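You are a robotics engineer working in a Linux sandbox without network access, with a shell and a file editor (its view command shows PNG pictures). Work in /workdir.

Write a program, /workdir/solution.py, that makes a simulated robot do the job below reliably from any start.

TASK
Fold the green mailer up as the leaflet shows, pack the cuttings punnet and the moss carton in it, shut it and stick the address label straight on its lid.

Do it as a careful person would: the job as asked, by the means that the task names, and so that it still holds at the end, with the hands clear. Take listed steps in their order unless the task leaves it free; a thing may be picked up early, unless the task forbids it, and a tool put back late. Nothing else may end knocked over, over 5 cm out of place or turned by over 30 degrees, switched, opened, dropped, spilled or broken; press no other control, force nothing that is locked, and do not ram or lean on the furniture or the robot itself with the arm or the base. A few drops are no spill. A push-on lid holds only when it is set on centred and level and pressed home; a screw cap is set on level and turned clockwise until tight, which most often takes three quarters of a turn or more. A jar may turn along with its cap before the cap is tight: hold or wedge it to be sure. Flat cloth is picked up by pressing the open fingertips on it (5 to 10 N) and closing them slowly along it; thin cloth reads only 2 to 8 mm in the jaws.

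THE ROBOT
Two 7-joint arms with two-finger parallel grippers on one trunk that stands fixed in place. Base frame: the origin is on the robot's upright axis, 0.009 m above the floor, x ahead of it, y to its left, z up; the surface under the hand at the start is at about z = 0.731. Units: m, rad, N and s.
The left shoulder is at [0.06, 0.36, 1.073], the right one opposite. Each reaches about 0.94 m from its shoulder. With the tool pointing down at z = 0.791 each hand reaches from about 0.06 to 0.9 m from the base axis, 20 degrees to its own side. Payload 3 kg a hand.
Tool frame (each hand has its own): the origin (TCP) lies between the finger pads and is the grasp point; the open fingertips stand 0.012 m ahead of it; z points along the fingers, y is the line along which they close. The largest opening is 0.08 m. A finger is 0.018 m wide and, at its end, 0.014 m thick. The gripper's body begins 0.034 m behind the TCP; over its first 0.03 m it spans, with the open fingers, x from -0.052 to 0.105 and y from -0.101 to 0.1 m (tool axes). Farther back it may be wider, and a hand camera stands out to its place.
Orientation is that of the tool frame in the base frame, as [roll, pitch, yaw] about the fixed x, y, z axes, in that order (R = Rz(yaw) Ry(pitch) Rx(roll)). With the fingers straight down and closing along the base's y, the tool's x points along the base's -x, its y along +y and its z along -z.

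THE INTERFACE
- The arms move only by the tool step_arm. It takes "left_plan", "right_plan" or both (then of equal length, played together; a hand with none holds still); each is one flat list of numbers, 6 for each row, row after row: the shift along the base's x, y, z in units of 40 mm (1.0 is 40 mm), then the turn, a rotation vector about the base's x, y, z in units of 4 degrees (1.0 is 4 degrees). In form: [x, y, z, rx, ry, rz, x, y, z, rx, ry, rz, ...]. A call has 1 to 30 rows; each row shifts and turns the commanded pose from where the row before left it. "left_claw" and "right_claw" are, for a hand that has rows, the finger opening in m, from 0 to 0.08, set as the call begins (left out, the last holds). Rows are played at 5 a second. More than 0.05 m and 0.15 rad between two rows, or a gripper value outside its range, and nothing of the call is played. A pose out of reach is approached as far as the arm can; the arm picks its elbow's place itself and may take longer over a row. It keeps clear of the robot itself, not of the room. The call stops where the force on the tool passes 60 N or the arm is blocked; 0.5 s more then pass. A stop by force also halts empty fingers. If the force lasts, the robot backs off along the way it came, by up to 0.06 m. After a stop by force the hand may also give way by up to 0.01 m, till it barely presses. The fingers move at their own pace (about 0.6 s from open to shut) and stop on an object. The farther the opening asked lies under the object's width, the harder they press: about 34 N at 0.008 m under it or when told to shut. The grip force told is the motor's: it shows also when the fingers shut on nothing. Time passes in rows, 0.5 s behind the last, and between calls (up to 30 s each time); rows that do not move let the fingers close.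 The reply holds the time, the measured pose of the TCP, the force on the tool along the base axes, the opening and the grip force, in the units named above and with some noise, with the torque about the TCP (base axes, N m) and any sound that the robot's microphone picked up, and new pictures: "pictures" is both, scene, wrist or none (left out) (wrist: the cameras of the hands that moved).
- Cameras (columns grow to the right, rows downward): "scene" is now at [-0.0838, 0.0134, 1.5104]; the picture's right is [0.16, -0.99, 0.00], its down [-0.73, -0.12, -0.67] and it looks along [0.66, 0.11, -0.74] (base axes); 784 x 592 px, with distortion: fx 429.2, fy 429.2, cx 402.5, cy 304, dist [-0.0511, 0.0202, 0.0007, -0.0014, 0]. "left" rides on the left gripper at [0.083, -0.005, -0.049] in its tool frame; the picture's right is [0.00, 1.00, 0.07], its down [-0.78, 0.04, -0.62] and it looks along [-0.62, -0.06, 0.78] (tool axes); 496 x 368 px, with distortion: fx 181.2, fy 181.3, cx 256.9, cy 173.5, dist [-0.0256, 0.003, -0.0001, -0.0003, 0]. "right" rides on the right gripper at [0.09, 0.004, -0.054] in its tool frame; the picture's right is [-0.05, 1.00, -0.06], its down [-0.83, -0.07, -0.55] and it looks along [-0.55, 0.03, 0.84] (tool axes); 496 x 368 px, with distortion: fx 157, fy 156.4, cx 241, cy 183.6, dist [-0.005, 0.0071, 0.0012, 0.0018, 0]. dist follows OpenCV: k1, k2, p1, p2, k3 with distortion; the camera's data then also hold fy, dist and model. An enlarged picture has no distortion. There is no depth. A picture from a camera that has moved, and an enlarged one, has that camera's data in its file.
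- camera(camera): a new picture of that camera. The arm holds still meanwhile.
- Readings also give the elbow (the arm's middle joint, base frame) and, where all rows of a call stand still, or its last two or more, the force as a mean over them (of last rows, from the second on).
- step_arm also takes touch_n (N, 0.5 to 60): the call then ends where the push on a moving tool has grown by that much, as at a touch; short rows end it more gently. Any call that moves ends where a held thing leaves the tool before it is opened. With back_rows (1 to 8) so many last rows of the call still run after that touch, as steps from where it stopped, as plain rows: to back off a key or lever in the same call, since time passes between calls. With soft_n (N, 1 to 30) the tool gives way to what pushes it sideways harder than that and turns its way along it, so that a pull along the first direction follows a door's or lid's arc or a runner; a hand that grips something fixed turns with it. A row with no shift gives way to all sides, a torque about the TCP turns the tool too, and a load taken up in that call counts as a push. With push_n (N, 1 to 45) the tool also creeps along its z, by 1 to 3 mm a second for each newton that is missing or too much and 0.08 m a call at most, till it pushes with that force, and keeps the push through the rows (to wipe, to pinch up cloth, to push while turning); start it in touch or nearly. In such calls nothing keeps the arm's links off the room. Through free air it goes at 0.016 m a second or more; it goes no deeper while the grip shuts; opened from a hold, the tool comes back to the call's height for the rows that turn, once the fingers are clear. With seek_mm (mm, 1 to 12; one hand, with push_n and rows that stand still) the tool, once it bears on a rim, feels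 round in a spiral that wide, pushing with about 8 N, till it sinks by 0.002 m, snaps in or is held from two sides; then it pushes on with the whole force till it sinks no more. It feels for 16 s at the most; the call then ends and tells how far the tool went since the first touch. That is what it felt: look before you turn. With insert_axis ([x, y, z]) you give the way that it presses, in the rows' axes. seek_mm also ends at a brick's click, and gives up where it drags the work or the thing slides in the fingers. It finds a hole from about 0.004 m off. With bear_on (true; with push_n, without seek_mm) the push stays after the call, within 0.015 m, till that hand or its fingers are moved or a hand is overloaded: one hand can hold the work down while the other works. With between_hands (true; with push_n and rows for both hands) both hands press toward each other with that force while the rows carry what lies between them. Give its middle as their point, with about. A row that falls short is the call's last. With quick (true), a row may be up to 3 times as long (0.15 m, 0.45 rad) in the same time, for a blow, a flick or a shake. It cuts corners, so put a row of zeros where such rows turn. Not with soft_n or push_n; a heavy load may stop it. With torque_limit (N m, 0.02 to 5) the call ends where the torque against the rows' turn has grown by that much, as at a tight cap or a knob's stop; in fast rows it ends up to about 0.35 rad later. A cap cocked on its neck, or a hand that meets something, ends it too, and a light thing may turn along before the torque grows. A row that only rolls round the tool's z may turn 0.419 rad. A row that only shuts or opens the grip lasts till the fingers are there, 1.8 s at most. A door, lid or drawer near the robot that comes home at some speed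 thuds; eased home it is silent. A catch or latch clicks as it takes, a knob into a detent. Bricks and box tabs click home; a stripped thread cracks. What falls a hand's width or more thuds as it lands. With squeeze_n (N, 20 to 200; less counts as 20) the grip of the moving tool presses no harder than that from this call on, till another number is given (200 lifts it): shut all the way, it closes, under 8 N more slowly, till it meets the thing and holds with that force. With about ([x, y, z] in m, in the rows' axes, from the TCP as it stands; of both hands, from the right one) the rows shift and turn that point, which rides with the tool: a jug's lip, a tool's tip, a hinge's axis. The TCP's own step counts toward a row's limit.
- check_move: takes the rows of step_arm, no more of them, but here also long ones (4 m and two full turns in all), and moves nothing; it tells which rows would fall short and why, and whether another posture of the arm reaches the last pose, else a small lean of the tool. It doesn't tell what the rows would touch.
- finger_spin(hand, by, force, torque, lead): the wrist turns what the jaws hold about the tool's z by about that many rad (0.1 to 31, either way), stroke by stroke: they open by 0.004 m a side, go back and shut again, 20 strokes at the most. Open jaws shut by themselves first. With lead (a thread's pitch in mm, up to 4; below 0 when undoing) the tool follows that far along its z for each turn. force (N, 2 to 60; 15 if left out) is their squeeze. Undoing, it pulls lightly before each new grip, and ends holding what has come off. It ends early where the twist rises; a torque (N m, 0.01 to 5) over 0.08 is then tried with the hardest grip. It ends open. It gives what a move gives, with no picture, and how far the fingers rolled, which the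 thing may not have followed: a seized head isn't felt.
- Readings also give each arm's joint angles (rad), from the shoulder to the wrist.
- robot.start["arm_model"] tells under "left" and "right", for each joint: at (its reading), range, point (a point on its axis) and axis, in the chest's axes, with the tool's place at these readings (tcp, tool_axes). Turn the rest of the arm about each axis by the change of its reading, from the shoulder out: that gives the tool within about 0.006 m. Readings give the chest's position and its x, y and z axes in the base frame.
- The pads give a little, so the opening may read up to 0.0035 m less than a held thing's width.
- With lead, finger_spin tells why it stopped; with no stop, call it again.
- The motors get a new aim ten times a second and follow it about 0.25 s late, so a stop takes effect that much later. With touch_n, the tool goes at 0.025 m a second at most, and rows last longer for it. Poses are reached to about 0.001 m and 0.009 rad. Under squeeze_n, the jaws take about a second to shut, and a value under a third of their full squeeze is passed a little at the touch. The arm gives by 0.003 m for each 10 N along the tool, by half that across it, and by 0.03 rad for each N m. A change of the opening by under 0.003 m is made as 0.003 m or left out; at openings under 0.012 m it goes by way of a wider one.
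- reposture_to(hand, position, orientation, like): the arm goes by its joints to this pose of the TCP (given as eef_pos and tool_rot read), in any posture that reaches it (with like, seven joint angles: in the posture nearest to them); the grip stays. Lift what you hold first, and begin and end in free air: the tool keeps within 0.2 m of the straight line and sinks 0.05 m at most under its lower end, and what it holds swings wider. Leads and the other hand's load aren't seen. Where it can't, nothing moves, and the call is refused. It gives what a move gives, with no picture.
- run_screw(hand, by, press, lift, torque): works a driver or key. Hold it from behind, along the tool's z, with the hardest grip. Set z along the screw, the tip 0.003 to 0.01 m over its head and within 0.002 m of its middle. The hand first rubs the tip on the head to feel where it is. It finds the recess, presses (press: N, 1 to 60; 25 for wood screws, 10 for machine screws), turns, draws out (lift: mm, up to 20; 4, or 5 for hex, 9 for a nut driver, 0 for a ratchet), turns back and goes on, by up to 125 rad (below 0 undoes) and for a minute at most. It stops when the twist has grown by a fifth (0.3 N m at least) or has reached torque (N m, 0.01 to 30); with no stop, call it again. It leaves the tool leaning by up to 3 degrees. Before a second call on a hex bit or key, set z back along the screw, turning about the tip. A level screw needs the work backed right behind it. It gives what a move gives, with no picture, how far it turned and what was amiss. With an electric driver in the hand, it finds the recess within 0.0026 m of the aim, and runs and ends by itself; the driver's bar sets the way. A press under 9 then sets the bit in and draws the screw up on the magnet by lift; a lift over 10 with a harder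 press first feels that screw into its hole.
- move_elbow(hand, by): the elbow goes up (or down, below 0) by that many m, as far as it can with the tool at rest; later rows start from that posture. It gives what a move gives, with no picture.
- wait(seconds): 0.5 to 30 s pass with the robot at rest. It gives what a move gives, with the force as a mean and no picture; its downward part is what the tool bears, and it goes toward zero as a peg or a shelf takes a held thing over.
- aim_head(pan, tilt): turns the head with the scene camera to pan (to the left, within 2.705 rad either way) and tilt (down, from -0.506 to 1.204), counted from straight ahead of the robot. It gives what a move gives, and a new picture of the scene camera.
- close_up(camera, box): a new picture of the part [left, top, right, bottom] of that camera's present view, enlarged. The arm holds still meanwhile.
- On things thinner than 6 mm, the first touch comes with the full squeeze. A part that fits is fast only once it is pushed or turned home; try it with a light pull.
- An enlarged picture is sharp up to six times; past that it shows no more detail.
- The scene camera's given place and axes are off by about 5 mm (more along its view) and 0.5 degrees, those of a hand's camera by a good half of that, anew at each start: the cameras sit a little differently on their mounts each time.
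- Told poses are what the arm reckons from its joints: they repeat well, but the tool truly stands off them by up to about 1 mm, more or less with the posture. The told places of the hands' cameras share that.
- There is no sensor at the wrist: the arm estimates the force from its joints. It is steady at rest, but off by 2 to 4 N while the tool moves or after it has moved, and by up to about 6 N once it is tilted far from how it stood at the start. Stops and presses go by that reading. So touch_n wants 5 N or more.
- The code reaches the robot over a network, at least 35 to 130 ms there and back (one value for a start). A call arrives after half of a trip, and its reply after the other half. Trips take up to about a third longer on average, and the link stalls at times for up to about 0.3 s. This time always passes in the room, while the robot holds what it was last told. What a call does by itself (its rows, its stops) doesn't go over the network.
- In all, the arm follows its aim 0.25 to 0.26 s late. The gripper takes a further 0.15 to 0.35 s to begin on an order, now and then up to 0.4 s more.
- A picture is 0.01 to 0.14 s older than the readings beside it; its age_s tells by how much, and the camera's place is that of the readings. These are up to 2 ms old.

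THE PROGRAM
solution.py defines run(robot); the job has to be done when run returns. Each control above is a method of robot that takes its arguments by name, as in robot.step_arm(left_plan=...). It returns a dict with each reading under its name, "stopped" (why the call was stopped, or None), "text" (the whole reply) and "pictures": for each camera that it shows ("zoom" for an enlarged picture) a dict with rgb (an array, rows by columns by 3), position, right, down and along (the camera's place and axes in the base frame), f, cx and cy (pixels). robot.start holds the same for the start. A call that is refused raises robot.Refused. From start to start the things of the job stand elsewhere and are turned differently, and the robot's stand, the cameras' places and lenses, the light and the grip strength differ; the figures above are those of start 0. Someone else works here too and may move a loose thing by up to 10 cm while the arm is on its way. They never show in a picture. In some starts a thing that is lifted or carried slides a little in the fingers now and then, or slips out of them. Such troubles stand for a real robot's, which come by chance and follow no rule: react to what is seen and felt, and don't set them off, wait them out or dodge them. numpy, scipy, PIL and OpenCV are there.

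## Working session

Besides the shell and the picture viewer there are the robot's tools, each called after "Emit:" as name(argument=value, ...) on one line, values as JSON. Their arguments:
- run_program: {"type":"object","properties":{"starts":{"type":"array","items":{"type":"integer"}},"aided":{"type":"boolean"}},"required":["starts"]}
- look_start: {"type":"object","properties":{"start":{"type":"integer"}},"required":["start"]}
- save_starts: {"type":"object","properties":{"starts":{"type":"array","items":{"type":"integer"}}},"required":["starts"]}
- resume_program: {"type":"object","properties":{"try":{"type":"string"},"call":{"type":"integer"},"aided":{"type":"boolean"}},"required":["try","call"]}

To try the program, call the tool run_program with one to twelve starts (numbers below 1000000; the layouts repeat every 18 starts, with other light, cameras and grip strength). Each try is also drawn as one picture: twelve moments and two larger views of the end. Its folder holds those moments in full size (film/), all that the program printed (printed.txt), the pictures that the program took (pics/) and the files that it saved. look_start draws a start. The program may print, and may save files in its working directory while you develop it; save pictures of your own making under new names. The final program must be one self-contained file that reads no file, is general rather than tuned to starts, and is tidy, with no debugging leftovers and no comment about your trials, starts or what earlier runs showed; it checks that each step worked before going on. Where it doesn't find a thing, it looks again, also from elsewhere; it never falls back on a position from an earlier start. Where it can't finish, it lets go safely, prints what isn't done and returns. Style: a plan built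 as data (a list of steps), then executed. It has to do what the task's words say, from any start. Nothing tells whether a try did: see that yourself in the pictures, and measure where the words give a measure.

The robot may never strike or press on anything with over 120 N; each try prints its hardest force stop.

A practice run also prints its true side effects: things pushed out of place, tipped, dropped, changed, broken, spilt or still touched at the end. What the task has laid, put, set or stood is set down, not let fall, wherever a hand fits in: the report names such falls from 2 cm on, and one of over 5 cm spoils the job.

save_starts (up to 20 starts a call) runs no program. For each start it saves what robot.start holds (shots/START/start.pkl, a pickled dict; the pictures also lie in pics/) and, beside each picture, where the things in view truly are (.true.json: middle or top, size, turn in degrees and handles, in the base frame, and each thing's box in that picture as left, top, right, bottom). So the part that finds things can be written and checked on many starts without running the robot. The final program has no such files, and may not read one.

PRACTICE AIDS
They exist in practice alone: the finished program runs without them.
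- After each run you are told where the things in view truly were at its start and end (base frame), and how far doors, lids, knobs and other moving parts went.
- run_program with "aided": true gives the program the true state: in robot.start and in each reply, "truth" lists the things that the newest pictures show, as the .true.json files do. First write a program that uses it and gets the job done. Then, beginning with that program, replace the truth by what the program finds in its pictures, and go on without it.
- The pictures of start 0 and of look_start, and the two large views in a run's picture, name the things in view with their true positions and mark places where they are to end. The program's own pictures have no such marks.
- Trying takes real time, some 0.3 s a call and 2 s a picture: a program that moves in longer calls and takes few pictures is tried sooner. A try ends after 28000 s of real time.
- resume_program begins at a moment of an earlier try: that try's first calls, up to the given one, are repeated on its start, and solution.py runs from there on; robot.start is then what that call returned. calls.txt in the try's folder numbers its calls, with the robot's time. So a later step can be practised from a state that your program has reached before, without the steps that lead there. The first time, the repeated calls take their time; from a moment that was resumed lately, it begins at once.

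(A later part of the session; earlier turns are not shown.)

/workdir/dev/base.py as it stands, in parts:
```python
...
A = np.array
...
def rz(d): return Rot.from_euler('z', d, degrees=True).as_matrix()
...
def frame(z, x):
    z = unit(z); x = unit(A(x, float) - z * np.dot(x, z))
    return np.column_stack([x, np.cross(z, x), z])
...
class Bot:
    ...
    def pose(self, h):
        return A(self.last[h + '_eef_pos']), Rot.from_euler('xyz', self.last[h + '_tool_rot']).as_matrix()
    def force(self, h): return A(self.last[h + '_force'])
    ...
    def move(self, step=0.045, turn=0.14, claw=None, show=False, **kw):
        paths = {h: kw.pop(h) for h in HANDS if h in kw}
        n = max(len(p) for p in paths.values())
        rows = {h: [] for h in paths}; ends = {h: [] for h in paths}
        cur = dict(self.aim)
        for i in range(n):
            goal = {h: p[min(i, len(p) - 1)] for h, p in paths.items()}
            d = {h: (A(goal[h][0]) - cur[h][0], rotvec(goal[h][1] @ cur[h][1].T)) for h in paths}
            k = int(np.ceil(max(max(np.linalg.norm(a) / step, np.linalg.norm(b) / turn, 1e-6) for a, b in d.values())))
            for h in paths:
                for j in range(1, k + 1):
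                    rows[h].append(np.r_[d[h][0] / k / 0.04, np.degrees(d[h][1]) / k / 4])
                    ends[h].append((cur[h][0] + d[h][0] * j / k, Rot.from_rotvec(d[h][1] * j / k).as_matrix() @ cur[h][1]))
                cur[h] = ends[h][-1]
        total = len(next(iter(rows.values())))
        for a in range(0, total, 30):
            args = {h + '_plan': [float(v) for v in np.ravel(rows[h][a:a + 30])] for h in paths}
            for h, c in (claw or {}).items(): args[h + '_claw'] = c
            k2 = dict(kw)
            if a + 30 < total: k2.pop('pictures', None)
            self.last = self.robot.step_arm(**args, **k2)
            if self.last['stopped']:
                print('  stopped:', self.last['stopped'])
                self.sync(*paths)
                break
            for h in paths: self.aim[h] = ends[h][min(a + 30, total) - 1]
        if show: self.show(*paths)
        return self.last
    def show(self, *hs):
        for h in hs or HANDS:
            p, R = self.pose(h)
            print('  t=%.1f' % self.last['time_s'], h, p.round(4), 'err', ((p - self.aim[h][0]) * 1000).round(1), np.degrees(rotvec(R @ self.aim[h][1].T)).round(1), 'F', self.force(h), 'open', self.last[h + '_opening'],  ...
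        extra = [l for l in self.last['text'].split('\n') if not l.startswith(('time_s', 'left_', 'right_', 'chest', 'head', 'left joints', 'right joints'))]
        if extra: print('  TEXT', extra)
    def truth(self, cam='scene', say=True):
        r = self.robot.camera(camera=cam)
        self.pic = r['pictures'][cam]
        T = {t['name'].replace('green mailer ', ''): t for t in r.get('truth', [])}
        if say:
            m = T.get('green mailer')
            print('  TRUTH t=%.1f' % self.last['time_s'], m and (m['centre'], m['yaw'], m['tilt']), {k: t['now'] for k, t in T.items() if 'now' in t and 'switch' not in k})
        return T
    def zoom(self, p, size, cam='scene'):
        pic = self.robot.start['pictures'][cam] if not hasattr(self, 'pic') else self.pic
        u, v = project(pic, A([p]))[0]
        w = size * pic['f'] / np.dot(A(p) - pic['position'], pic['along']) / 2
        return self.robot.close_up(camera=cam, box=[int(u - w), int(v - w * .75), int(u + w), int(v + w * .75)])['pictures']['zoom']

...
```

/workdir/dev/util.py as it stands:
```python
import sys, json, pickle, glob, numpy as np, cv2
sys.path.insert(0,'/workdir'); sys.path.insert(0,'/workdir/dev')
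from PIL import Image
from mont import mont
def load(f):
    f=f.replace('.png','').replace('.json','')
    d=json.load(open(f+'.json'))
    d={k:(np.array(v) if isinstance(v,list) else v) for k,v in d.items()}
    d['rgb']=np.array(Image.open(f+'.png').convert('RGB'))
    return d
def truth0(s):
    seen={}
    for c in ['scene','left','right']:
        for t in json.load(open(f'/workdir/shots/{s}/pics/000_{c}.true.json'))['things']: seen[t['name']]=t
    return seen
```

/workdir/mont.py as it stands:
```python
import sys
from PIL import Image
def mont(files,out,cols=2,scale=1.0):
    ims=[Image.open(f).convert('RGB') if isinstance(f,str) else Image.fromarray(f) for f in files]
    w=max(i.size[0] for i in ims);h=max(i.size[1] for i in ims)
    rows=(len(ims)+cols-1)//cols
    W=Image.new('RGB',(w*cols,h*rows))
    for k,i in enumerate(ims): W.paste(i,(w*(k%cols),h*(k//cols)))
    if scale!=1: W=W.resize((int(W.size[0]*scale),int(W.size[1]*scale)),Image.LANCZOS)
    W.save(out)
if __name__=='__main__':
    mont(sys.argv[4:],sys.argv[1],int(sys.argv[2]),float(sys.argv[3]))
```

```bash
cd /workdir; cat runs/005*/printed.txt | cut -c1-330 | head -34
```

```text
  t=3.8 left [0.5917 0.2843 0.7587] err [ 0.2 -0.2 -0.3] [0.1 0.1 0.3] F [-0.1 -0.6  1.1] open 0.0 27.3
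  t=3.8 right [0.476  0.0753 0.7613] err [-0.2 -0.1 -0.7] [-0.1 -0.1  0.1] F [-0.7  0.1  1.3] open 0.0 26.7
  stopped: stopped in row 9 (right hand): the force on the tool changed by as much as was asked; the commanded pose now lies on the row's line, as far along as the tool got
  t=6.2 right [0.4765 0.0755 0.7501] err [0. 0. 0.] [0. 0. 0.] F [ 1.1 -0.3  1.2] open 0.0 26.4
  TEXT ["stopped in row 9 (right hand): the force on the tool changed by as much as was asked; the commanded pose now lies on the row's line, as far along as the tool got"]
[69.9  0.3  3.1]
  stopped: stopped in row 8 (left hand): the force on the tool changed by as much as was asked; the commanded pose now lies on the row's line, as far along as the tool got
  t=8.5 left [0.5918 0.2844 0.7479] err [0. 0. 0.] [0. 0. 0.] F [-0.3  0.7  1.6] open 0.0 26.8
  TEXT ["stopped in row 8 (left hand): the force on the tool changed by as much as was asked; the commanded pose now lies on the row's line, as far along as the tool got"]
[-154.9   80.3    0.9]
2 [-155.    80.6    2.2] [-0.68, 0.85, 1.19]
1 [-155.    80.5    1. ] [-0.97, 0.88, 1.22]
0 [-155.    80.5    0.9] [-1.83, 1.02, 3.58]
-1 [-155.    80.5    0.9] [-2.79, 1.18, 6.04]
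-2 [-155.    80.5    0.9] [-3.78, 1.38, 8.43]
-1 [-155.    80.5    0.9] [-2.72, 1.18, 5.95]
0 [-155.    80.5    0.9] [-1.76, 1.05, 3.74]
1 [-155.    80.5    1. ] [-0.95, 0.89, 1.24]
2 [-155.1   80.3    2. ] [-1.09, 0.43, 0.66]
3 [69.9  0.3  3.2] [0.56, -0.36, 1.0]
2 [69.6  0.5  3. ] [0.64, -0.12, 3.71]
1 [69.6  0.5  3. ] [-0.09, -0.97, 6.62]
0 [69.3  0.7  3. ] [-0.78, -1.39, 8.72]
-1 [69.4  0.7  3. ] [1.15, 0.03, 9.83]
-1 [69.4  0.7  3. ] [1.14, 0.02, 9.8]
-1 [69.4  0.7  3. ] [1.12, 0.01, 9.84]
-150 [-150.    80.4    1. ] [ 0.76134555 -1.67903334  0.83      ] [-0.03798836  1.09829727  9.85      ]
-147 [-147.1   80.3    0.8] [-1.55270279 -0.85212325 -0.4       ] [ 0.240874   0.8804997 10.04     ]
-146 [-146.7   80.3    0.9] [-2.56293744 -0.56156181 -0.51      ] [ 0.82837673  0.51058005 10.33      ]
-145 [-146.    80.5    1.3] [-3.36754843 -0.22719501 -0.28      ] [ 1.67823679 -0.10010635 10.79      ]
-144 [-145.8   80.2    1. ] [-4.11088014  0.8467966   0.76      ] [ 2.24208102 -0.69683048 11.13      ]
-143 [-145.1   80.6    1.1] [-4.26808774  1.06424951  0.07      ] [ 3.29467732 -1.12231964 11.46      ]
  TRUTH t=35.4 ([0.488, 0.144, 0.736], -100.0, 0) {'left back ear': -0.0, 'right outer wall': 0.0, 'left wall top': 0.0, 'left outer wall': 0.0, 'right wall top': -0.0, 'right front ear': 0.0, 'right back ear': 0.0, 'left inner wall': 0.0, 'left lid wing': 0.0, 'front wall': 0.0, 'back wall': 0.0}
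  t=37.5 left [0.5896 0.2691 0.7705] err [0.9 1.7 1.2] [ 0.1 -0.1  0.5] F [2.7 4.  1.5] open 0.0 26.9
```

```bash
cd /workdir && grep TRUTH runs/005*/printed.txt | cut -c1-200 | head -5; P=runs/005_start1; python3 mont.py /tmp/a.png 2 1 $P/pics/*zoom.png $(ls $P/film/* | sed -n 5p)
```

```text
  TRUTH t=35.4 ([0.488, 0.144, 0.736], -100.0, 0) {'left back ear': -0.0, 'right outer wall': 0.0, 'left wall top': 0.0, 'left outer wall': 0.0, 'right wall top': -0.0, 'right front ear': 0.0, 'right 
  TRUTH t=37.5 ([0.488, 0.144, 0.736], -100.0, 0) {'left back ear': 28.4, 'right outer wall': 0.0, 'right wall top': -0.0, 'left wall top': 0.0, 'left outer wall': 0.0, 'right front ear': 0.0, 'right 
  TRUTH t=40.7 ([0.488, 0.145, 0.736], -100.0, 0) {'left back ear': 91.2, 'right outer wall': 0.0, 'right wall top': -0.0, 'right front ear': 0.0, 'right back ear': 0.0, 'left outer wall': 0.0, 'left 
  TRUTH t=41.8 ([0.488, 0.145, 0.736], -100.0, 0) {'right outer wall': 0.0, 'left back ear': 44.6, 'right wall top': -0.0, 'right front ear': 0.0, 'right back ear': 0.0, 'left wall top': 0.0, 'left in
  TRUTH t=52.6 ([0.488, 0.145, 0.736], -100.0, 0) {'right outer wall': 0.0, 'left back ear': 44.6, 'right wall top': -0.0, 'right front ear': 0.0, 'right back ear': 0.0, 'left wall top': -0.0, 'left i
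```

View /tmp/a.png

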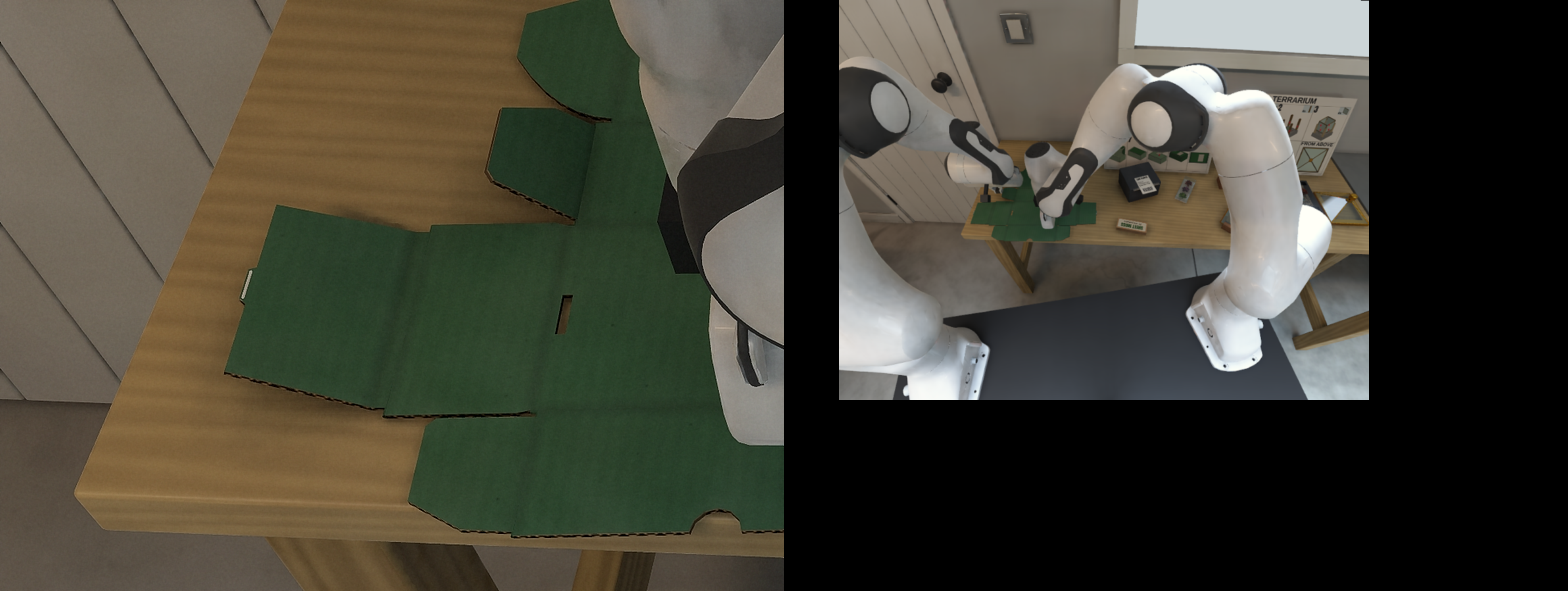

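```bash
cd /workdir && python3 - <<'E'
s=open('dev/base.py').read()
s=s.replace("""        if extra: print('  TEXT', extra)""","""        extra = [l for l in extra if not l.startswith('stop')]
        if extra: print('  TEXT', extra)""")
s=s.replace("""{k: t['now'] for k, t in T.items() if 'now' in t and 'switch' not in k})""","""{k: t['now'] for k, t in sorted(T.items()) if 'now' in t and 'switch' not in k and abs(t['now']) > .4})""")
s=s.replace("print('  stopped:', self.last['stopped'])","print('  stopped:', self.last['stopped'][:100])")
open('dev/base.py','w').write(s)
E
cat > dev/ecommon.py <<'E'
def B(x,y,z): return O+RB@A([x,y,z])/1000
def tip(x,y,z,cam=(0,-1,0),zax=(0,0,-1)):
    R=RB@frame(zax,cam)
    return (B(x,y,z)-0.012*R[:,2],R)
def loc(b,h):
    p,R=b.pose(h); return (RB.T@(p+0.012*R[:,2]-O)*1000).round(1)
def setup(robot):
    global O,RB
    T={t['name']:t for t in robot.start['truth']}
    m=T['green mailer']
    O=A(m['centre'][:2]+[m['foot_top_z'][0]]); RB=rz(m['yaw'])
def fpose(h,out,L,a,cam,inter=2,half=13.5):
    """finger pose that holds a flap (hinge point h, outward direction out) at angle a"""
    c,s=np.cos(np.radians(a)),np.sin(np.radians(a))
    r=L-inter*max(0,1-a/70)
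    if a<=90: u,z=r*c+1.5*s,1.5+r*s-1.5*c-np.interp(a,[0,20,65,90],[-0.8,0,1,8])
    else: u,z=(L-8)*c+1.5*s,1.5+(L-8)*s-1.5*c
    p=A(h)+A(out)*(u+half)
    return tip(p[0],p[1],z,cam)
E
cat > dev/e3.py <<'E'
def series(b,h,out,L,cam,angs):
    back=lambda z:tip(*(A(h)+A(out)*(L+13.5+8)),z,cam)
    b.move(left=[back(80),back(10),back(0.8)])
    cur=0
    for a in angs:
        path=[fpose(h,out,L,x,cam) for x in list(range(cur,a,8))+[a]]
        b.move(left=path); print(a,'held',b.force('left')); b.truth()
        up=[fpose(h,out,L,x,cam) for x in range(a,59,-15)]
        b.move(left=up+[back(loc(b,'left')[2] if a<60 else 30)]); T=b.truth()
        cur=0 if a<60 else 24
        if cur==0: b.move(left=[back(0.8)])
    b.move(left=[back(90)])
def run(robot):
    setup(robot)
    b=Bot(robot)
    z=(-0.35,0,-0.94)
    b.move(right=[tip(80,0,200,(1,0,0),z),tip(80,0,15,(1,0,0),z)],left=[tip(-155,80,200)],claw={'left':0,'right':0})
    b.move(right=[tip(80,0,-1,(1,0,0),z)],step=0.004,show=True)
    series(b,(-84.5,80),(-1,0),47.5,(0,-1,0),(40,60,120,150,170))
    b.move(right=[tip(80,0,20,(1,0,0),z),tip(120,0,20,(1,0,0),z),tip(120,0,8,(1,0,0),z),tip(120,0,-1,(1,0,0),z)])
    series(b,(-40,-51.5),(0,-1),63,(-1,0,0),(60,90,120,150,170))
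    b.move(left=[tip(-250,0,255)]);b.zoom(B(-30,20,0),0.35)
    print('.'*2500)
E
cat dev/base.py dev/ecommon.py dev/e3.py > solution.py
```

```text
(no output)
```

Emit:
run_program(starts=[1,17], aided=true)

```text
start 1: the program ran to its end; ended at 73 s after 50 calls; force stops 0; side effects: pk box right side is still touched; picture: runs/006_start1/film.png
truly, at the start (base frame, m): green mailer middle [0.487, 0.145, 0.736], turned -99.0 degrees; cuttings punnet middle [0.497, -0.423, 0.746], turned -39.0 degrees; green mailer inside top [0.491, 0.144, 0.738], turned -99.0 degrees; moss carton middle [0.371, -0.183, 0.743], turned 68.0 degrees; address label middle [0.491, -0.254, 0.81], turned -81.0 degrees; label feeder middle [0.536, -0.247, 0.772], turned -81.0 degrees; mailer leaflet middle [0.689, -0.357, 0.876], turned -103.0 degrees; light switch rocker middle [0.873, 0.11, 1.188], turned to 7.0 degrees (shut -7.0, open 7.0); green mailer right inner wall middle [0.457, -0.042, 0.736], turned to -0.0 degrees (shut 90.0, open 0.0); green mailer back wall middle [0.57, 0.131, 0.736], turned to -0.0 degrees (shut 90.0, open 0.0); green mailer left back ear middle [0.585, 0.238, 0.736], turned to 0.0 degrees (shut 90.0, open 0.0); green mailer lid middle [0.65, 0.118, 0.736], turned to -0.0 degrees (shut 90.0, open 0.0); green mailer left lid wing middle [0.666, 0.217, 0.736], turned to 0.0 degrees (shut 90.0, open 0.0); green mailer right wall top middle [0.463, -0.008, 0.736], turned to -0.0 degrees (shut 90.0, open 0.0); clear pane middle [0.295, -0.527, 0.793], turned -138.0 degrees; green mailer left outer wall middle [0.507, 0.263, 0.736], turned to -0.0 degrees (shut 90.0, open 0.0)
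truly, at the end (base frame, m): green mailer middle [0.491, 0.145, 0.736], turned -100.0 degrees; cuttings punnet middle [0.497, -0.423, 0.746], turned -39.0 degrees; green mailer inside top [0.495, 0.144, 0.738], turned -100.0 degrees; moss carton middle [0.371, -0.183, 0.743], turned 68.0 degrees; address label middle [0.491, -0.254, 0.81], turned -81.0 degrees; green mailer right outer wall middle [0.471, 0.027, 0.736], turned to -0.0 degrees (shut 90.0, open 0.0); green mailer right wall top middle [0.465, -0.008, 0.736], turned to 1.1 degrees (shut 90.0, open 0.0); green mailer right inner wall middle [0.459, -0.041, 0.737], turned to -0.0 degrees (shut 90.0, open 0.0); green mailer right front ear middle [0.393, 0.053, 0.737], turned to 1.2 degrees (shut 90.0, open 0.0); green mailer right back ear middle [0.553, 0.025, 0.737], turned to 1.2 degrees (shut 90.0, open 0.0); green mailer front wall middle [0.41, 0.159, 0.736], turned to 0.0 degrees (shut 90.0, open 0.0); green mailer back wall middle [0.573, 0.131, 0.736], turned to -0.0 degrees (shut 90.0, open 0.0); green mailer right lid wing middle [0.636, 0.018, 0.737], turned to 1.4 degrees (shut 90.0, open 0.0); green mailer lid middle [0.653, 0.117, 0.736], turned to 0.0 degrees (shut 90.0, open 0.0); green mailer left back ear middle [0.586, 0.215, 0.759], turned to 89.5 degrees (shut 90.0, open 0.0); green mailer left outer wall middle [0.511, 0.263, 0.736], turned to 0.1 degrees (shut 90.0, open 0.0)
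truly, parts that move: light switch rocker turns from -7 (shut) to 7 (open) degrees: 7 at the start, 7 to 7 on the way, 7 at the end; green mailer right inner wall turns from 90 (shut) to 0 (open) degrees: -0 at the start, -0 to -0 on the way, -0 at the end; green mailer back wall turns from 90 (shut) to 0 (open) degrees: -0 at the start, -0 to -0 on the way, -0 at the end; green mailer left back ear turns from 90 (shut) to 0 (open) degrees: 0 at the start, 0 to 170.6 on the way, 89.5 at the end; green mailer lid turns from 90 (shut) to 0 (open) degrees: -0 at the start, -0 to -0 on the way, 0 at the end; green mailer left lid wing turns from 90 (shut) to 0 (open) degrees: 0 at the start, 0 to 0 on the way, -0 at the end; green mailer right wall top turns from 90 (shut) to 0 (open) degrees: -0 at the start, -0 to 1.1 on the way, 1.1 at the end; green mailer left outer wall turns from 90 (shut) to 0 (open) degrees: -0 at the start, -0 to 0.1 on the way, 0.1 at the end
.........................................................................................................................................................................................................................................................................................................................................................................................................................................................................................................................................................................................................................................................................................................................................................................................................................................................................................................................................................................................................................................................................................................................................................................................................................................................................................................................................................................................................................................................................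..........................................................................................................................................................................................................................................................................................................................................................................................................................................................................................................................................................................................................................................................................................................................................................................................................................................................................................................................................................................................................................................................................................................................

start 17: the program ran to its end; ended at 71 s after 50 calls; force stops 1, the hardest at 60 N; side effects: none; picture: runs/006_start17/film.png
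truly, at the start (base frame, m): green mailer middle [0.569, 0.121, 0.734], turned -100.0 degrees; cuttings punnet middle [0.615, -0.349, 0.743], turned 86.0 degrees; green mailer inside top [0.573, 0.12, 0.735], turned -100.0 degrees; moss carton middle [0.45, -0.209, 0.741], turned 132.0 degrees; address label middle [0.579, -0.179, 0.807], turned -94.0 degrees; label feeder middle [0.624, -0.182, 0.77], turned -94.0 degrees; green mailer back wall middle [0.651, 0.107, 0.734], turned to -0.0 degrees (shut 90.0, open 0.0); green mailer left back ear middle [0.668, 0.213, 0.734], turned to 0.0 degrees (shut 90.0, open 0.0); green mailer right inner wall middle [0.538, -0.065, 0.734], turned to -0.0 degrees (shut 90.0, open 0.0); green mailer left outer wall middle [0.589, 0.239, 0.734], turned to -0.0 degrees (shut 90.0, open 0.0); mailer leaflet middle [0.786, -0.317, 0.874], turned -92.0 degrees; clear pane middle [0.439, -0.535, 0.789], turned -123.0 degrees; green mailer front wall middle [0.488, 0.135, 0.734], turned to 0.0 degrees (shut 90.0, open 0.0); green mailer lid middle [0.732, 0.094, 0.734], turned to -0.0 degrees (shut 90.0, open 0.0); green mailer right back ear middle [0.632, 0.001, 0.734], turned to 0.0 degrees (shut 90.0, open 0.0); green mailer left wall top middle [0.595, 0.274, 0.734], turned to -0.0 degrees (shut 90.0, open 0.0)
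truly, at the end (base frame, m): green mailer middle [0.572, 0.122, 0.734], turned -100.0 degrees; cuttings punnet middle [0.615, -0.349, 0.743], turned 86.0 degrees; green mailer inside top [0.576, 0.121, 0.735], turned -100.0 degrees; moss carton middle [0.45, -0.209, 0.741], turned 132.0 degrees; address label middle [0.579, -0.179, 0.807], turned -94.0 degrees; green mailer right outer wall middle [0.552, 0.004, 0.734], turned to -0.0 degrees (shut 90.0, open 0.0); green mailer right wall top middle [0.546, -0.031, 0.734], turned to 1.3 degrees (shut 90.0, open 0.0); green mailer right inner wall middle [0.54, -0.064, 0.734], turned to -0.0 degrees (shut 90.0, open 0.0); green mailer right front ear middle [0.473, 0.03, 0.734], turned to 1.4 degrees (shut 90.0, open 0.0); green mailer right back ear middle [0.634, 0.002, 0.734], turned to 1.4 degrees (shut 90.0, open 0.0); green mailer front wall middle [0.49, 0.136, 0.734], turned to 0.0 degrees (shut 90.0, open 0.0); green mailer back wall middle [0.654, 0.108, 0.734], turned to -0.0 degrees (shut 90.0, open 0.0); green mailer right lid wing middle [0.717, -0.004, 0.734], turned to 0.8 degrees (shut 90.0, open 0.0); label feeder middle [0.624, -0.182, 0.77], turned -94.0 degrees; green mailer lid middle [0.734, 0.094, 0.734], turned to 0.0 degrees (shut 90.0, open 0.0); green mailer left back ear middle [0.667, 0.192, 0.756], turned to 89.5 degrees (shut 90.0, open 0.0)
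truly, parts that move: green mailer back wall turns from 90 (shut) to 0 (open) degrees: -0 at the start, -0 to -0 on the way, -0 at the end; green mailer left back ear turns from 90 (shut) to 0 (open) degrees: 0 at the start, 0 to 170.3 on the way, 89.5 at the end; green mailer right inner wall turns from 90 (shut) to 0 (open) degrees: -0 at the start, -0 to -0 on the way, -0 at the end; green mailer left outer wall turns from 90 (shut) to 0 (open) degrees: -0 at the start, -0 to 0.1 on the way, 0 at the end; green mailer front wall turns from 90 (shut) to 0 (open) degrees: 0 at the start, 0 to 0 on the way, 0 at the end; green mailer lid turns from 90 (shut) to 0 (open) degrees: -0 at the start, -0 to -0 on the way, 0 at the end; green mailer right back ear turns from 90 (shut) to 0 (open) degrees: 0 at the start, 0 to 1.4 on the way, 1.4 at the end; green mailer left wall top turns from 90 (shut) to 0 (open) degrees: -0 at the start, -0.1 to -0 on the way, -0.1 at the end
..................................................................................................................................................................................................................................................................................................................................................................................................................................................................................................................................................................................................................................................................................................................................................................................................................................................................................................................................................................................................................................................................................................................................................................................................................................................................................................................................................................................................................................................................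.................................................................................................................................................................................................................................................................................................................................................................................................................................................................................................................................................................................................................................................................................................................................................................................................................................................................................................................................................................................................................................................................................................................................
```

```bash
cd /workdir; cat runs/00[67]*/printed.txt | cut -c1-200 | paste - - - | cut -c1-300
```

```text
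  t=5.4 right [0.4748 0.0626 0.7521] err [1.  0.8 6.9] [ 0.1 -0.2 -0.1] F [ 1.5 -1.  15.9] open 0.0 28.8	40 held [1.7 2.9 2.2]	  TRUTH t=9.1 ([0.489, 0.145, 0.736], -99.0, 0) {'left back ear': 38.1, 'right back ear': 0.5, 'right front ear': 0.5, 'right outer wall': 0.5}
  TRUTH t=10.0 ([0.489, 0.145, 0.736], -99.0, 0) {'left back ear': 14.1, 'right back ear': 0.5, 'right front ear': 0.5, 'right outer wall': 0.5}	60 held [ 0.9  0.5 -0.3]	  TRUTH t=13.4 ([0.489, 0.145, 0.74], -100.0, 3) {'left back ear': 57.4, 'right back ear': 2.5, 'right front ear': 2.5, 'right out
  TRUTH t=14.7 ([0.49, 0.145, 0.736], -100.0, 0) {'left back ear': 26.3, 'right back ear': 1.3, 'right front ear': 1.3, 'right outer wall': 0.8}	120 held [0.5 1.6 0.8]	  TRUTH t=18.1 ([0.49, 0.145, 0.736], -100.0, 0) {'left back ear': 121.2, 'right back ear': 1.3, 'right front ear': 1.3, 'right oute
  TRUTH t=20.0 ([0.49, 0.145, 0.736], -100.0, 0) {'left back ear': 61.3, 'right back ear': 1.3, 'right front ear': 1.3, 'right outer wall': 0.7}	150 held [ 0.2 -1.2 -0.2]	  TRUTH t=24.4 ([0.49, 0.145, 0.736], -100.0, 0) {'left back ear': 150.8, 'right back ear': 1.3, 'right front ear': 1.3, 'right o
  TRUTH t=26.8 ([0.49, 0.145, 0.736], -100.0, 0) {'left back ear': 78.8, 'right back ear': 1.3, 'right front ear': 1.3, 'right outer wall': 0.7}	170 held [-0.2 -0.2  1.2]	  TRUTH t=31.6 ([0.49, 0.145, 0.736], -100.0, 0) {'left back ear': 170.6, 'right back ear': 1.3, 'right front ear': 1.3, 'right o
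  TRUTH t=34.1 ([0.49, 0.145, 0.736], -100.0, 0) {'left back ear': 89.5, 'right back ear': 1.3, 'right front ear': 1.3, 'right outer wall': 0.7}	60 held [-0.3 -1.6  0. ]	  TRUTH t=42.7 ([0.491, 0.145, 0.736], -100.0, 0) {'right back ear': 1.2, 'right front ear': 1.2, 'right lid wing': 1.4, 'right wa
  TRUTH t=44.1 ([0.491, 0.145, 0.736], -100.0, 0) {'right back ear': 1.2, 'right front ear': 1.2, 'right lid wing': 1.4, 'right wall top': 1.1}	90 held [-0.2 -1.5 -0.1]	  TRUTH t=46.9 ([0.491, 0.145, 0.736], -100.0, 0) {'left back ear': 89.5, 'right back ear': 1.2, 'right front ear': 1.2, 'right wal
  TRUTH t=48.8 ([0.491, 0.145, 0.736], -100.0, 0) {'right back ear': 1.2, 'right front ear': 1.2, 'right lid wing': 1.4, 'right wall top': 1.1}	120 held [-1.1 -0.5 -0.3]	  TRUTH t=52.1 ([0.491, 0.145, 0.736], -100.0, 0) {'left back ear': 89.5, 'right back ear': 1.2, 'right front ear': 1.2, 'right wa
  TRUTH t=54.3 ([0.491, 0.145, 0.736], -100.0, 0) {'right back ear': 1.2, 'right front ear': 1.2, 'right lid wing': 1.4, 'right wall top': 1.1}	150 held [-1.5 -1.  -0.1]	  TRUTH t=58.4 ([0.491, 0.145, 0.736], -100.0, 0) {'left back ear': 89.5, 'right back ear': 1.2, 'right front ear': 1.2, 'right wa
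  TRUTH t=61.0 ([0.491, 0.145, 0.736], -100.0, 0) {'right back ear': 1.2, 'right front ear': 1.2, 'right lid wing': 1.4, 'right wall top': 1.1}	170 held [-0.9 -1.3  0.5]	  TRUTH t=65.7 ([0.491, 0.145, 0.736], -100.0, 0) {'left back ear': 89.5, 'right back ear': 1.2, 'right front ear': 1.2, 'right wa
  TRUTH t=68.6 ([0.491, 0.145, 0.736], -100.0, 0) {'right back ear': 1.2, 'right front ear': 1.2, 'right lid wing': 1.4, 'right wall top': 1.1}	............................................................................................................................................................
40 held [ 1.2  3.2 -1. ]	  TRUTH t=8.8 ([0.57, 0.121, 0.734], -100.0, 0) {'left back ear': 37.8, 'right back ear': 0.6, 'right front ear': 0.6, 'right outer wall': 0.6}	  TRUTH t=9.7 ([0.57, 0.121, 0.734], -100.0, 0) {'left back ear': 13.7, 'right back ear': 0.6, 'right front ear': 0.6, 'right outer
60 held [ 0.7 -0.3 -1.1]	  TRUTH t=12.8 ([0.57, 0.121, 0.736], -100.0, 2) {'left back ear': 58.9, 'right back ear': 1.4, 'right front ear': 1.5, 'right outer wall': 1.6}	  TRUTH t=13.8 ([0.57, 0.121, 0.734], -100.0, 0) {'left back ear': 26.6, 'right back ear': 1.4, 'right front ear': 1.4, 'right out
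120 held [ 0.5  1.5 -0.7]	  TRUTH t=17.1 ([0.571, 0.121, 0.734], -100.0, 0) {'left back ear': 121.6, 'right back ear': 1.4, 'right front ear': 1.4, 'right outer wall': 0.7}	  TRUTH t=19.7 ([0.571, 0.121, 0.734], -100.0, 0) {'left back ear': 61.3, 'right back ear': 1.4, 'right front ear': 1.4, 'right
150 held [ 0.2 -0.1  0.9]	  TRUTH t=24.4 ([0.571, 0.121, 0.734], -100.0, 0) {'left back ear': 151.0, 'right back ear': 1.4, 'right front ear': 1.4, 'right outer wall': 0.7}	  TRUTH t=26.7 ([0.571, 0.121, 0.734], -100.0, 0) {'left back ear': 80.3, 'right back ear': 1.4, 'right front ear': 1.4, 'right
170 held [0.9 0.9 1.4]	  TRUTH t=31.3 ([0.571, 0.121, 0.734], -100.0, 0) {'left back ear': 170.3, 'right back ear': 1.4, 'right front ear': 1.4, 'right outer wall': 0.6}	  TRUTH t=33.7 ([0.571, 0.121, 0.734], -100.0, 0) {'left back ear': 89.6, 'right back ear': 1.4, 'right front ear': 1.4, 'right ou
  stopped: stopped in row 4 (right hand): the force on the tool passed its limit at 60 N (the readings are from	60 held [-0.2 -0.2 -0.3]	  TRUTH t=42.9 ([0.571, 0.121, 0.734], -100.0, 0) {'right back ear': 1.4, 'right front ear': 1.4, 'right lid wing': 0.8, 'right wall top': 1.3}
  TRUTH t=44.1 ([0.571, 0.121, 0.734], -100.0, 0) {'right back ear': 1.4, 'right front ear': 1.4, 'right lid wing': 0.8, 'right wall top': 1.3}	90 held [-0.7  0.9  0.2]	  TRUTH t=46.7 ([0.571, 0.121, 0.734], -100.0, 0) {'left back ear': 89.5, 'right back ear': 1.4, 'right front ear': 1.4, 'right wal
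  TRUTH t=48.3 ([0.571, 0.121, 0.734], -100.0, 0) {'right back ear': 1.4, 'right front ear': 1.4, 'right lid wing': 0.8, 'right wall top': 1.3}	120 held [-0.3  0.5 -0.6]	  TRUTH t=51.5 ([0.571, 0.121, 0.734], -100.0, 0) {'left back ear': 89.5, 'right back ear': 1.4, 'right front ear': 1.4, 'right wa
  TRUTH t=53.5 ([0.571, 0.121, 0.734], -100.0, 0) {'right back ear': 1.4, 'right front ear': 1.4, 'right lid wing': 0.8, 'right wall top': 1.3}	150 held [-0.2 -0.1  0.2]	  TRUTH t=57.6 ([0.571, 0.122, 0.734], -100.0, 0) {'left back ear': 89.5, 'right back ear': 1.4, 'right front ear': 1.4, 'right wa
  TRUTH t=60.0 ([0.571, 0.122, 0.734], -100.0, 0) {'right back ear': 1.4, 'right front ear': 1.4, 'right lid wing': 0.8, 'right wall top': 1.3}	170 held [-0.3 -0.2  1.1]	  TRUTH t=64.6 ([0.571, 0.122, 0.734], -100.0, 0) {'left back ear': 89.5, 'right back ear': 1.4, 'right front ear': 1.4, 'right wa
  TRUTH t=67.2 ([0.572, 0.122, 0.734], -100.0, 0) {'right back ear': 1.4, 'right front ear': 1.4, 'right lid wing': 0.8, 'right wall top': 1.3}	............................................................................................................................................................
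```

```bash
cd /workdir
python3 - <<'E'
s=open('/workdir/dev/base.py').read()
s=s.replace("""print('  TRUTH t=%.1f' % self.last['time_s'], m and (m['centre'], m['yaw'], m['tilt']), {k: t['now'] for k, t in sorted(T.items()) if 'now' in t and 'switch' not in k and abs(t['now']) > .4})""",
"""print(' T', m and (m['centre'], m['yaw'], m['tilt']), ' '.join('%s=%.1f' % (''.join(w[0] for w in k.split()), t['now']) for k, t in sorted(T.items()) if 'now' in t and 'switch' not in k and abs(t['now']) > 1.9))""")
open('/workdir/dev/base.py','w').write(s)
E
cat > dev/e4.py <<'E'
def run(robot):
    setup(robot)
    b=Bot(robot)
    cam=(-1,0,0); h=(-30,-51.5); out=(0,-1); L=63
    back=lambda z:tip(*(A(h)+A(out)*(L+13.5+8)),z,cam)
    b.move(right=[tip(195,0,200,(1,0,0)),tip(195,0,10,(1,0,0))],left=[back(200),back(10)],claw={'left':0,'right':0.06})
    b.move(right=[tip(195,0,-3,(1,0,0))],left=[back(1.2)],step=0.003,show=True)
    b.move(left=[fpose(h,out,L,0,cam,4)]*3,step=0.004,show=True)
    cur=0
    for a in (90,160,172,178):
        b.move(left=[fpose(h,out,L,x,cam,4) for x in list(range(cur,a,6))+[a]]); print(a,'held',b.force('left')); b.truth()
        b.move(left=[fpose(h,out,L,x,cam,-4) for x in range(a,29,-15)]); b.truth()
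        cur=36
    b.move(left=[back(80),tip(-30,-20,80,cam),tip(-30,-20,50,cam)])
    for a in (75,55,30,3):
        pp=[tip(-30,-51.5-50*np.cos(np.radians(x))+15,3+50*np.sin(np.radians(x)),cam) for x in list(range(95,a,-10))+[a]]
        b.move(left=pp); b.truth()
        b.move(left=pp[::-1]+[tip(-30,-20,50,cam)]); b.truth()
E
cat dev/base.py dev/ecommon.py dev/e4.py > solution.py
```

```text
(no output)
```

Emit:
run_program(starts=[1], aided=true)

```text
start 1: the program ran to its end; ended at 57 s after 36 calls; force stops 0; side effects: pk box right inner is still touched; picture: runs/007_start1/film.png
truly, at the start (base frame, m): green mailer middle [0.487, 0.145, 0.736], turned -99.0 degrees; cuttings punnet middle [0.497, -0.423, 0.746], turned -39.0 degrees; green mailer inside top [0.491, 0.144, 0.738], turned -99.0 degrees; moss carton middle [0.371, -0.183, 0.743], turned 68.0 degrees; address label middle [0.491, -0.254, 0.81], turned -81.0 degrees; label feeder middle [0.536, -0.247, 0.772], turned -81.0 degrees; mailer leaflet middle [0.689, -0.357, 0.876], turned -103.0 degrees; light switch rocker middle [0.873, 0.11, 1.188], turned to 7.0 degrees (shut -7.0, open 7.0); green mailer right inner wall middle [0.457, -0.042, 0.736], turned to -0.0 degrees (shut 90.0, open 0.0); green mailer back wall middle [0.57, 0.131, 0.736], turned to -0.0 degrees (shut 90.0, open 0.0); green mailer left back ear middle [0.585, 0.238, 0.736], turned to 0.0 degrees (shut 90.0, open 0.0); green mailer lid middle [0.65, 0.118, 0.736], turned to -0.0 degrees (shut 90.0, open 0.0); green mailer left lid wing middle [0.666, 0.217, 0.736], turned to 0.0 degrees (shut 90.0, open 0.0); green mailer right wall top middle [0.463, -0.008, 0.736], turned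 to -0.0 degrees (shut 90.0, open 0.0); clear pane middle [0.295, -0.527, 0.793], turned -138.0 degrees; green mailer left outer wall middle [0.507, 0.263, 0.736], turned to -0.0 degrees (shut 90.0, open 0.0)
truly, at the end (base frame, m): green mailer middle [0.514, 0.137, 0.736], turned -107.0 degrees; cuttings punnet middle [0.497, -0.423, 0.746], turned -39.0 degrees; green mailer inside top [0.517, 0.135, 0.738], turned -107.0 degrees; moss carton middle [0.371, -0.183, 0.743], turned 68.0 degrees; address label middle [0.491, -0.254, 0.81], turned -81.0 degrees; green mailer right inner wall middle [0.46, -0.044, 0.736], turned to 0.1 degrees (shut 90.0, open 0.0); green mailer right wall top middle [0.469, -0.012, 0.736], turned to -0.1 degrees (shut 90.0, open 0.0); green mailer right outer wall middle [0.479, 0.022, 0.736], turned to -0.0 degrees (shut 90.0, open 0.0); green mailer front wall middle [0.434, 0.16, 0.737], turned to 0.6 degrees (shut 90.0, open 0.0); green mailer left front ear middle [0.466, 0.263, 0.736], turned to -0.1 degrees (shut 90.0, open 0.0); green mailer right front ear middle [0.405, 0.057, 0.737], turned to 0.1 degrees (shut 90.0, open 0.0); green mailer right back ear middle [0.561, 0.01, 0.736], turned to 0.4 degrees (shut 90.0, open 0.0); green mailer left outer wall middle [0.548, 0.252, 0.736], turned to -0.0 degrees (shut 90.0, open 0.0); green mailer left wall top middle [0.558, 0.285, 0.736], turned to 0.1 degrees (shut 90.0, open 0.0); green mailer back wall middle [0.593, 0.113, 0.736], turned to 0.0 degrees (shut 90.0, open 0.0); green mailer left back ear middle [0.623, 0.216, 0.736], turned to -0.0 degrees (shut 90.0, open 0.0)
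truly, parts that move: light switch rocker turns from -7 (shut) to 7 (open) degrees: 7 at the start, 7 to 7 on the way, 7 at the end; green mailer right inner wall turns from 90 (shut) to 0 (open) degrees: -0 at the start, -0 to 0.1 on the way, 0.1 at the end; green mailer back wall turns from 90 (shut) to 0 (open) degrees: -0 at the start, -0 to -0 on the way, 0 at the end; green mailer left back ear turns from 90 (shut) to 0 (open) degrees: 0 at the start, 0 to 0 on the way, -0 at the end; green mailer lid turns from 90 (shut) to 0 (open) degrees: -0 at the start, -0 to -0 on the way, -0 at the end; green mailer left lid wing turns from 90 (shut) to 0 (open) degrees: 0 at the start, 0 to 0 on the way, 0 at the end; green mailer right wall top turns from 90 (shut) to 0 (open) degrees: -0 at the start, -0.1 to -0 on the way, -0.1 at the end; green mailer left outer wall turns from 90 (shut) to 0 (open) degrees: -0 at the start, -0 to -0 on the way, -0 at the end
  t=5.8 left [0.3573 0.1954 0.7482] err [-0.1 -0.5  0. ] [-0.1  0.1 -0. ] F [-1.8 -0.3  0.7] open 0.0 27.7
  t=5.8 right [ 0.4578 -0.0474  0.7498] err [1.3 0.2 5.8] [ 0.2 -0.1  0.1] F [-0.1 -2.2 15.5] open 0.06 0.2
  t=7.7 left [0.3689 0.1938 0.7481] err [-0.3 -0.2  0.3] [-0.1  0.2 -0. ] F [-3.7  1.4  1.1] open 0.0 27.5
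90 held [-1.4 -2.  -1. ]
 T ([0.515, 0.136, 0.736], -107.0, 0) 
 T ([0.515, 0.136, 0.736], -107.0, 0) 
160 held [-1.1 -1.2  0.3]
 T ([0.515, 0.136, 0.736], -107.0, 0) 
 T ([0.515, 0.136, 0.736], -107.0, 0) 
172 held [-0.8 -1.6 -1. ]
 T ([0.515, 0.136, 0.736], -107.0, 0) 
 T ([0.515, 0.136, 0.736], -107.0, 0) 
178 held [-1.2 -0.5 -0.4]
 T ([0.515, 0.136, 0.736], -107.0, 0) 
 T ([0.515, 0.137, 0.736], -107.0, 0) 
 T ([0.514, 0.137, 0.736], -107.0, 0) 
 T ([0.514, 0.137, 0.736], -107.0, 0) 
 T ([0.514, 0.137, 0.736], -107.0, 0) 
 T ([0.514, 0.137, 0.736], -107.0, 0) 
 T ([0.514, 0.137, 0.736], -107.0, 0) 
 T ([0.514, 0.137, 0.736], -107.0, 0) 
 T ([0.514, 0.137, 0.736], -107.0, 0) 
 T ([0.514, 0.137, 0.736], -107.0, 0)
```

Emit:
save_starts(starts=[18,19,20,22,36,37,38,40])

```text
shots/18: start.pkl, pics/000_scene.true.json, pics/000_right.true.json, pics/000_left.true.json
shots/19: start.pkl, pics/000_scene.true.json, pics/000_right.true.json, pics/000_left.true.json
shots/20: start.pkl, pics/000_scene.true.json, pics/000_right.true.json, pics/000_left.true.json
shots/22: start.pkl, pics/000_scene.true.json, pics/000_right.true.json, pics/000_left.true.json
shots/36: start.pkl, pics/000_scene.true.json, pics/000_right.true.json, pics/000_left.true.json
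shots/37: start.pkl, pics/000_scene.true.json, pics/000_right.true.json, pics/000_left.true.json
shots/38: start.pkl, pics/000_scene.true.json, pics/000_right.true.json, pics/000_left.true.json
shots/40: start.pkl, pics/000_scene.true.json, pics/000_right.true.json, pics/000_left.true.json
```

```bash
cd /workdir; python3 - <<'E'
import sys; sys.path.insert(0,'dev')
from util import *
for s in (0,18,36,1,19,37,2,20,38,4,22,40):
    T=truth0(s)
    print(s,' | '.join('%s %s %s'%(T[n]['centre'],T[n]['yaw'],T[n]['size'][0]) for n in ('green mailer','cuttings punnet','moss carton','address label')))
E
```

```text
0 [0.658, 0.362, 0.733] 142.0 0.176 | [0.589, -0.063, 0.742] 52.0 0.115 | [0.621, -0.229, 0.74] -178.0 0.095 | [0.699, -0.026, 0.807] -78.0 0.052
18 [0.658, 0.362, 0.733] 142.0 0.176 | [0.589, -0.063, 0.742] 52.0 0.115 | [0.621, -0.229, 0.74] -178.0 0.095 | [0.699, -0.026, 0.807] -78.0 0.052
36 [0.658, 0.362, 0.733] 142.0 0.176 | [0.589, -0.063, 0.742] 52.0 0.115 | [0.621, -0.229, 0.74] -178.0 0.095 | [0.699, -0.026, 0.807] -78.0 0.052
1 [0.487, 0.145, 0.736] -99.0 0.176 | [0.497, -0.423, 0.746] -39.0 0.115 | [0.371, -0.183, 0.743] 68.0 0.102 | [0.491, -0.254, 0.81] -81.0 0.052
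19 [0.487, 0.145, 0.736] -99.0 0.176 | [0.498, -0.423, 0.746] -39.0 0.115 | [0.371, -0.183, 0.743] 68.0 0.102 | [0.491, -0.254, 0.81] -81.0 0.052
37 [0.487, 0.145, 0.736] -99.0 0.176 | [0.498, -0.423, 0.746] -39.0 0.115 | [0.371, -0.183, 0.743] 68.0 0.102 | [0.491, -0.254, 0.81] -81.0 0.052
2 [0.566, 0.419, 0.751] -59.0 0.176 | [0.54, -0.066, 0.761] 41.0 0.115 | [0.483, 0.06, 0.759] 93.0 0.101 | [0.593, 0.098, 0.825] -69.0 0.052
20 [0.566, 0.419, 0.751] -59.0 0.176 | [0.54, -0.066, 0.761] 41.0 0.115 | [0.483, 0.06, 0.759] 93.0 0.101 | [0.593, 0.098, 0.825] -69.0 0.052
38 [0.566, 0.419, 0.751] -59.0 0.176 | [0.54, -0.066, 0.761] 41.0 0.115 | [0.483, 0.06, 0.759] 93.0 0.101 | [0.593, 0.098, 0.825] -69.0 0.052
4 [0.574, 0.393, 0.744] -55.0 0.176 | [0.711, -0.023, 0.754] -146.0 0.115 | [0.586, 0.096, 0.751] 122.0 0.102 | [0.687, 0.115, 0.818] -53.0 0.052
22 [0.574, 0.393, 0.744] -55.0 0.176 | [0.711, -0.023, 0.754] -146.0 0.115 | [0.586, 0.096, 0.751] 122.0 0.102 | [0.687, 0.115, 0.818] -53.0 0.052
40 [0.574, 0.393, 0.744] -55.0 0.176 | [0.711, -0.023, 0.754] -146.0 0.115 | [0.586, 0.096, 0.751] 122.0 0.102 | [0.687, 0.115, 0.818] -53.0 0.052
```

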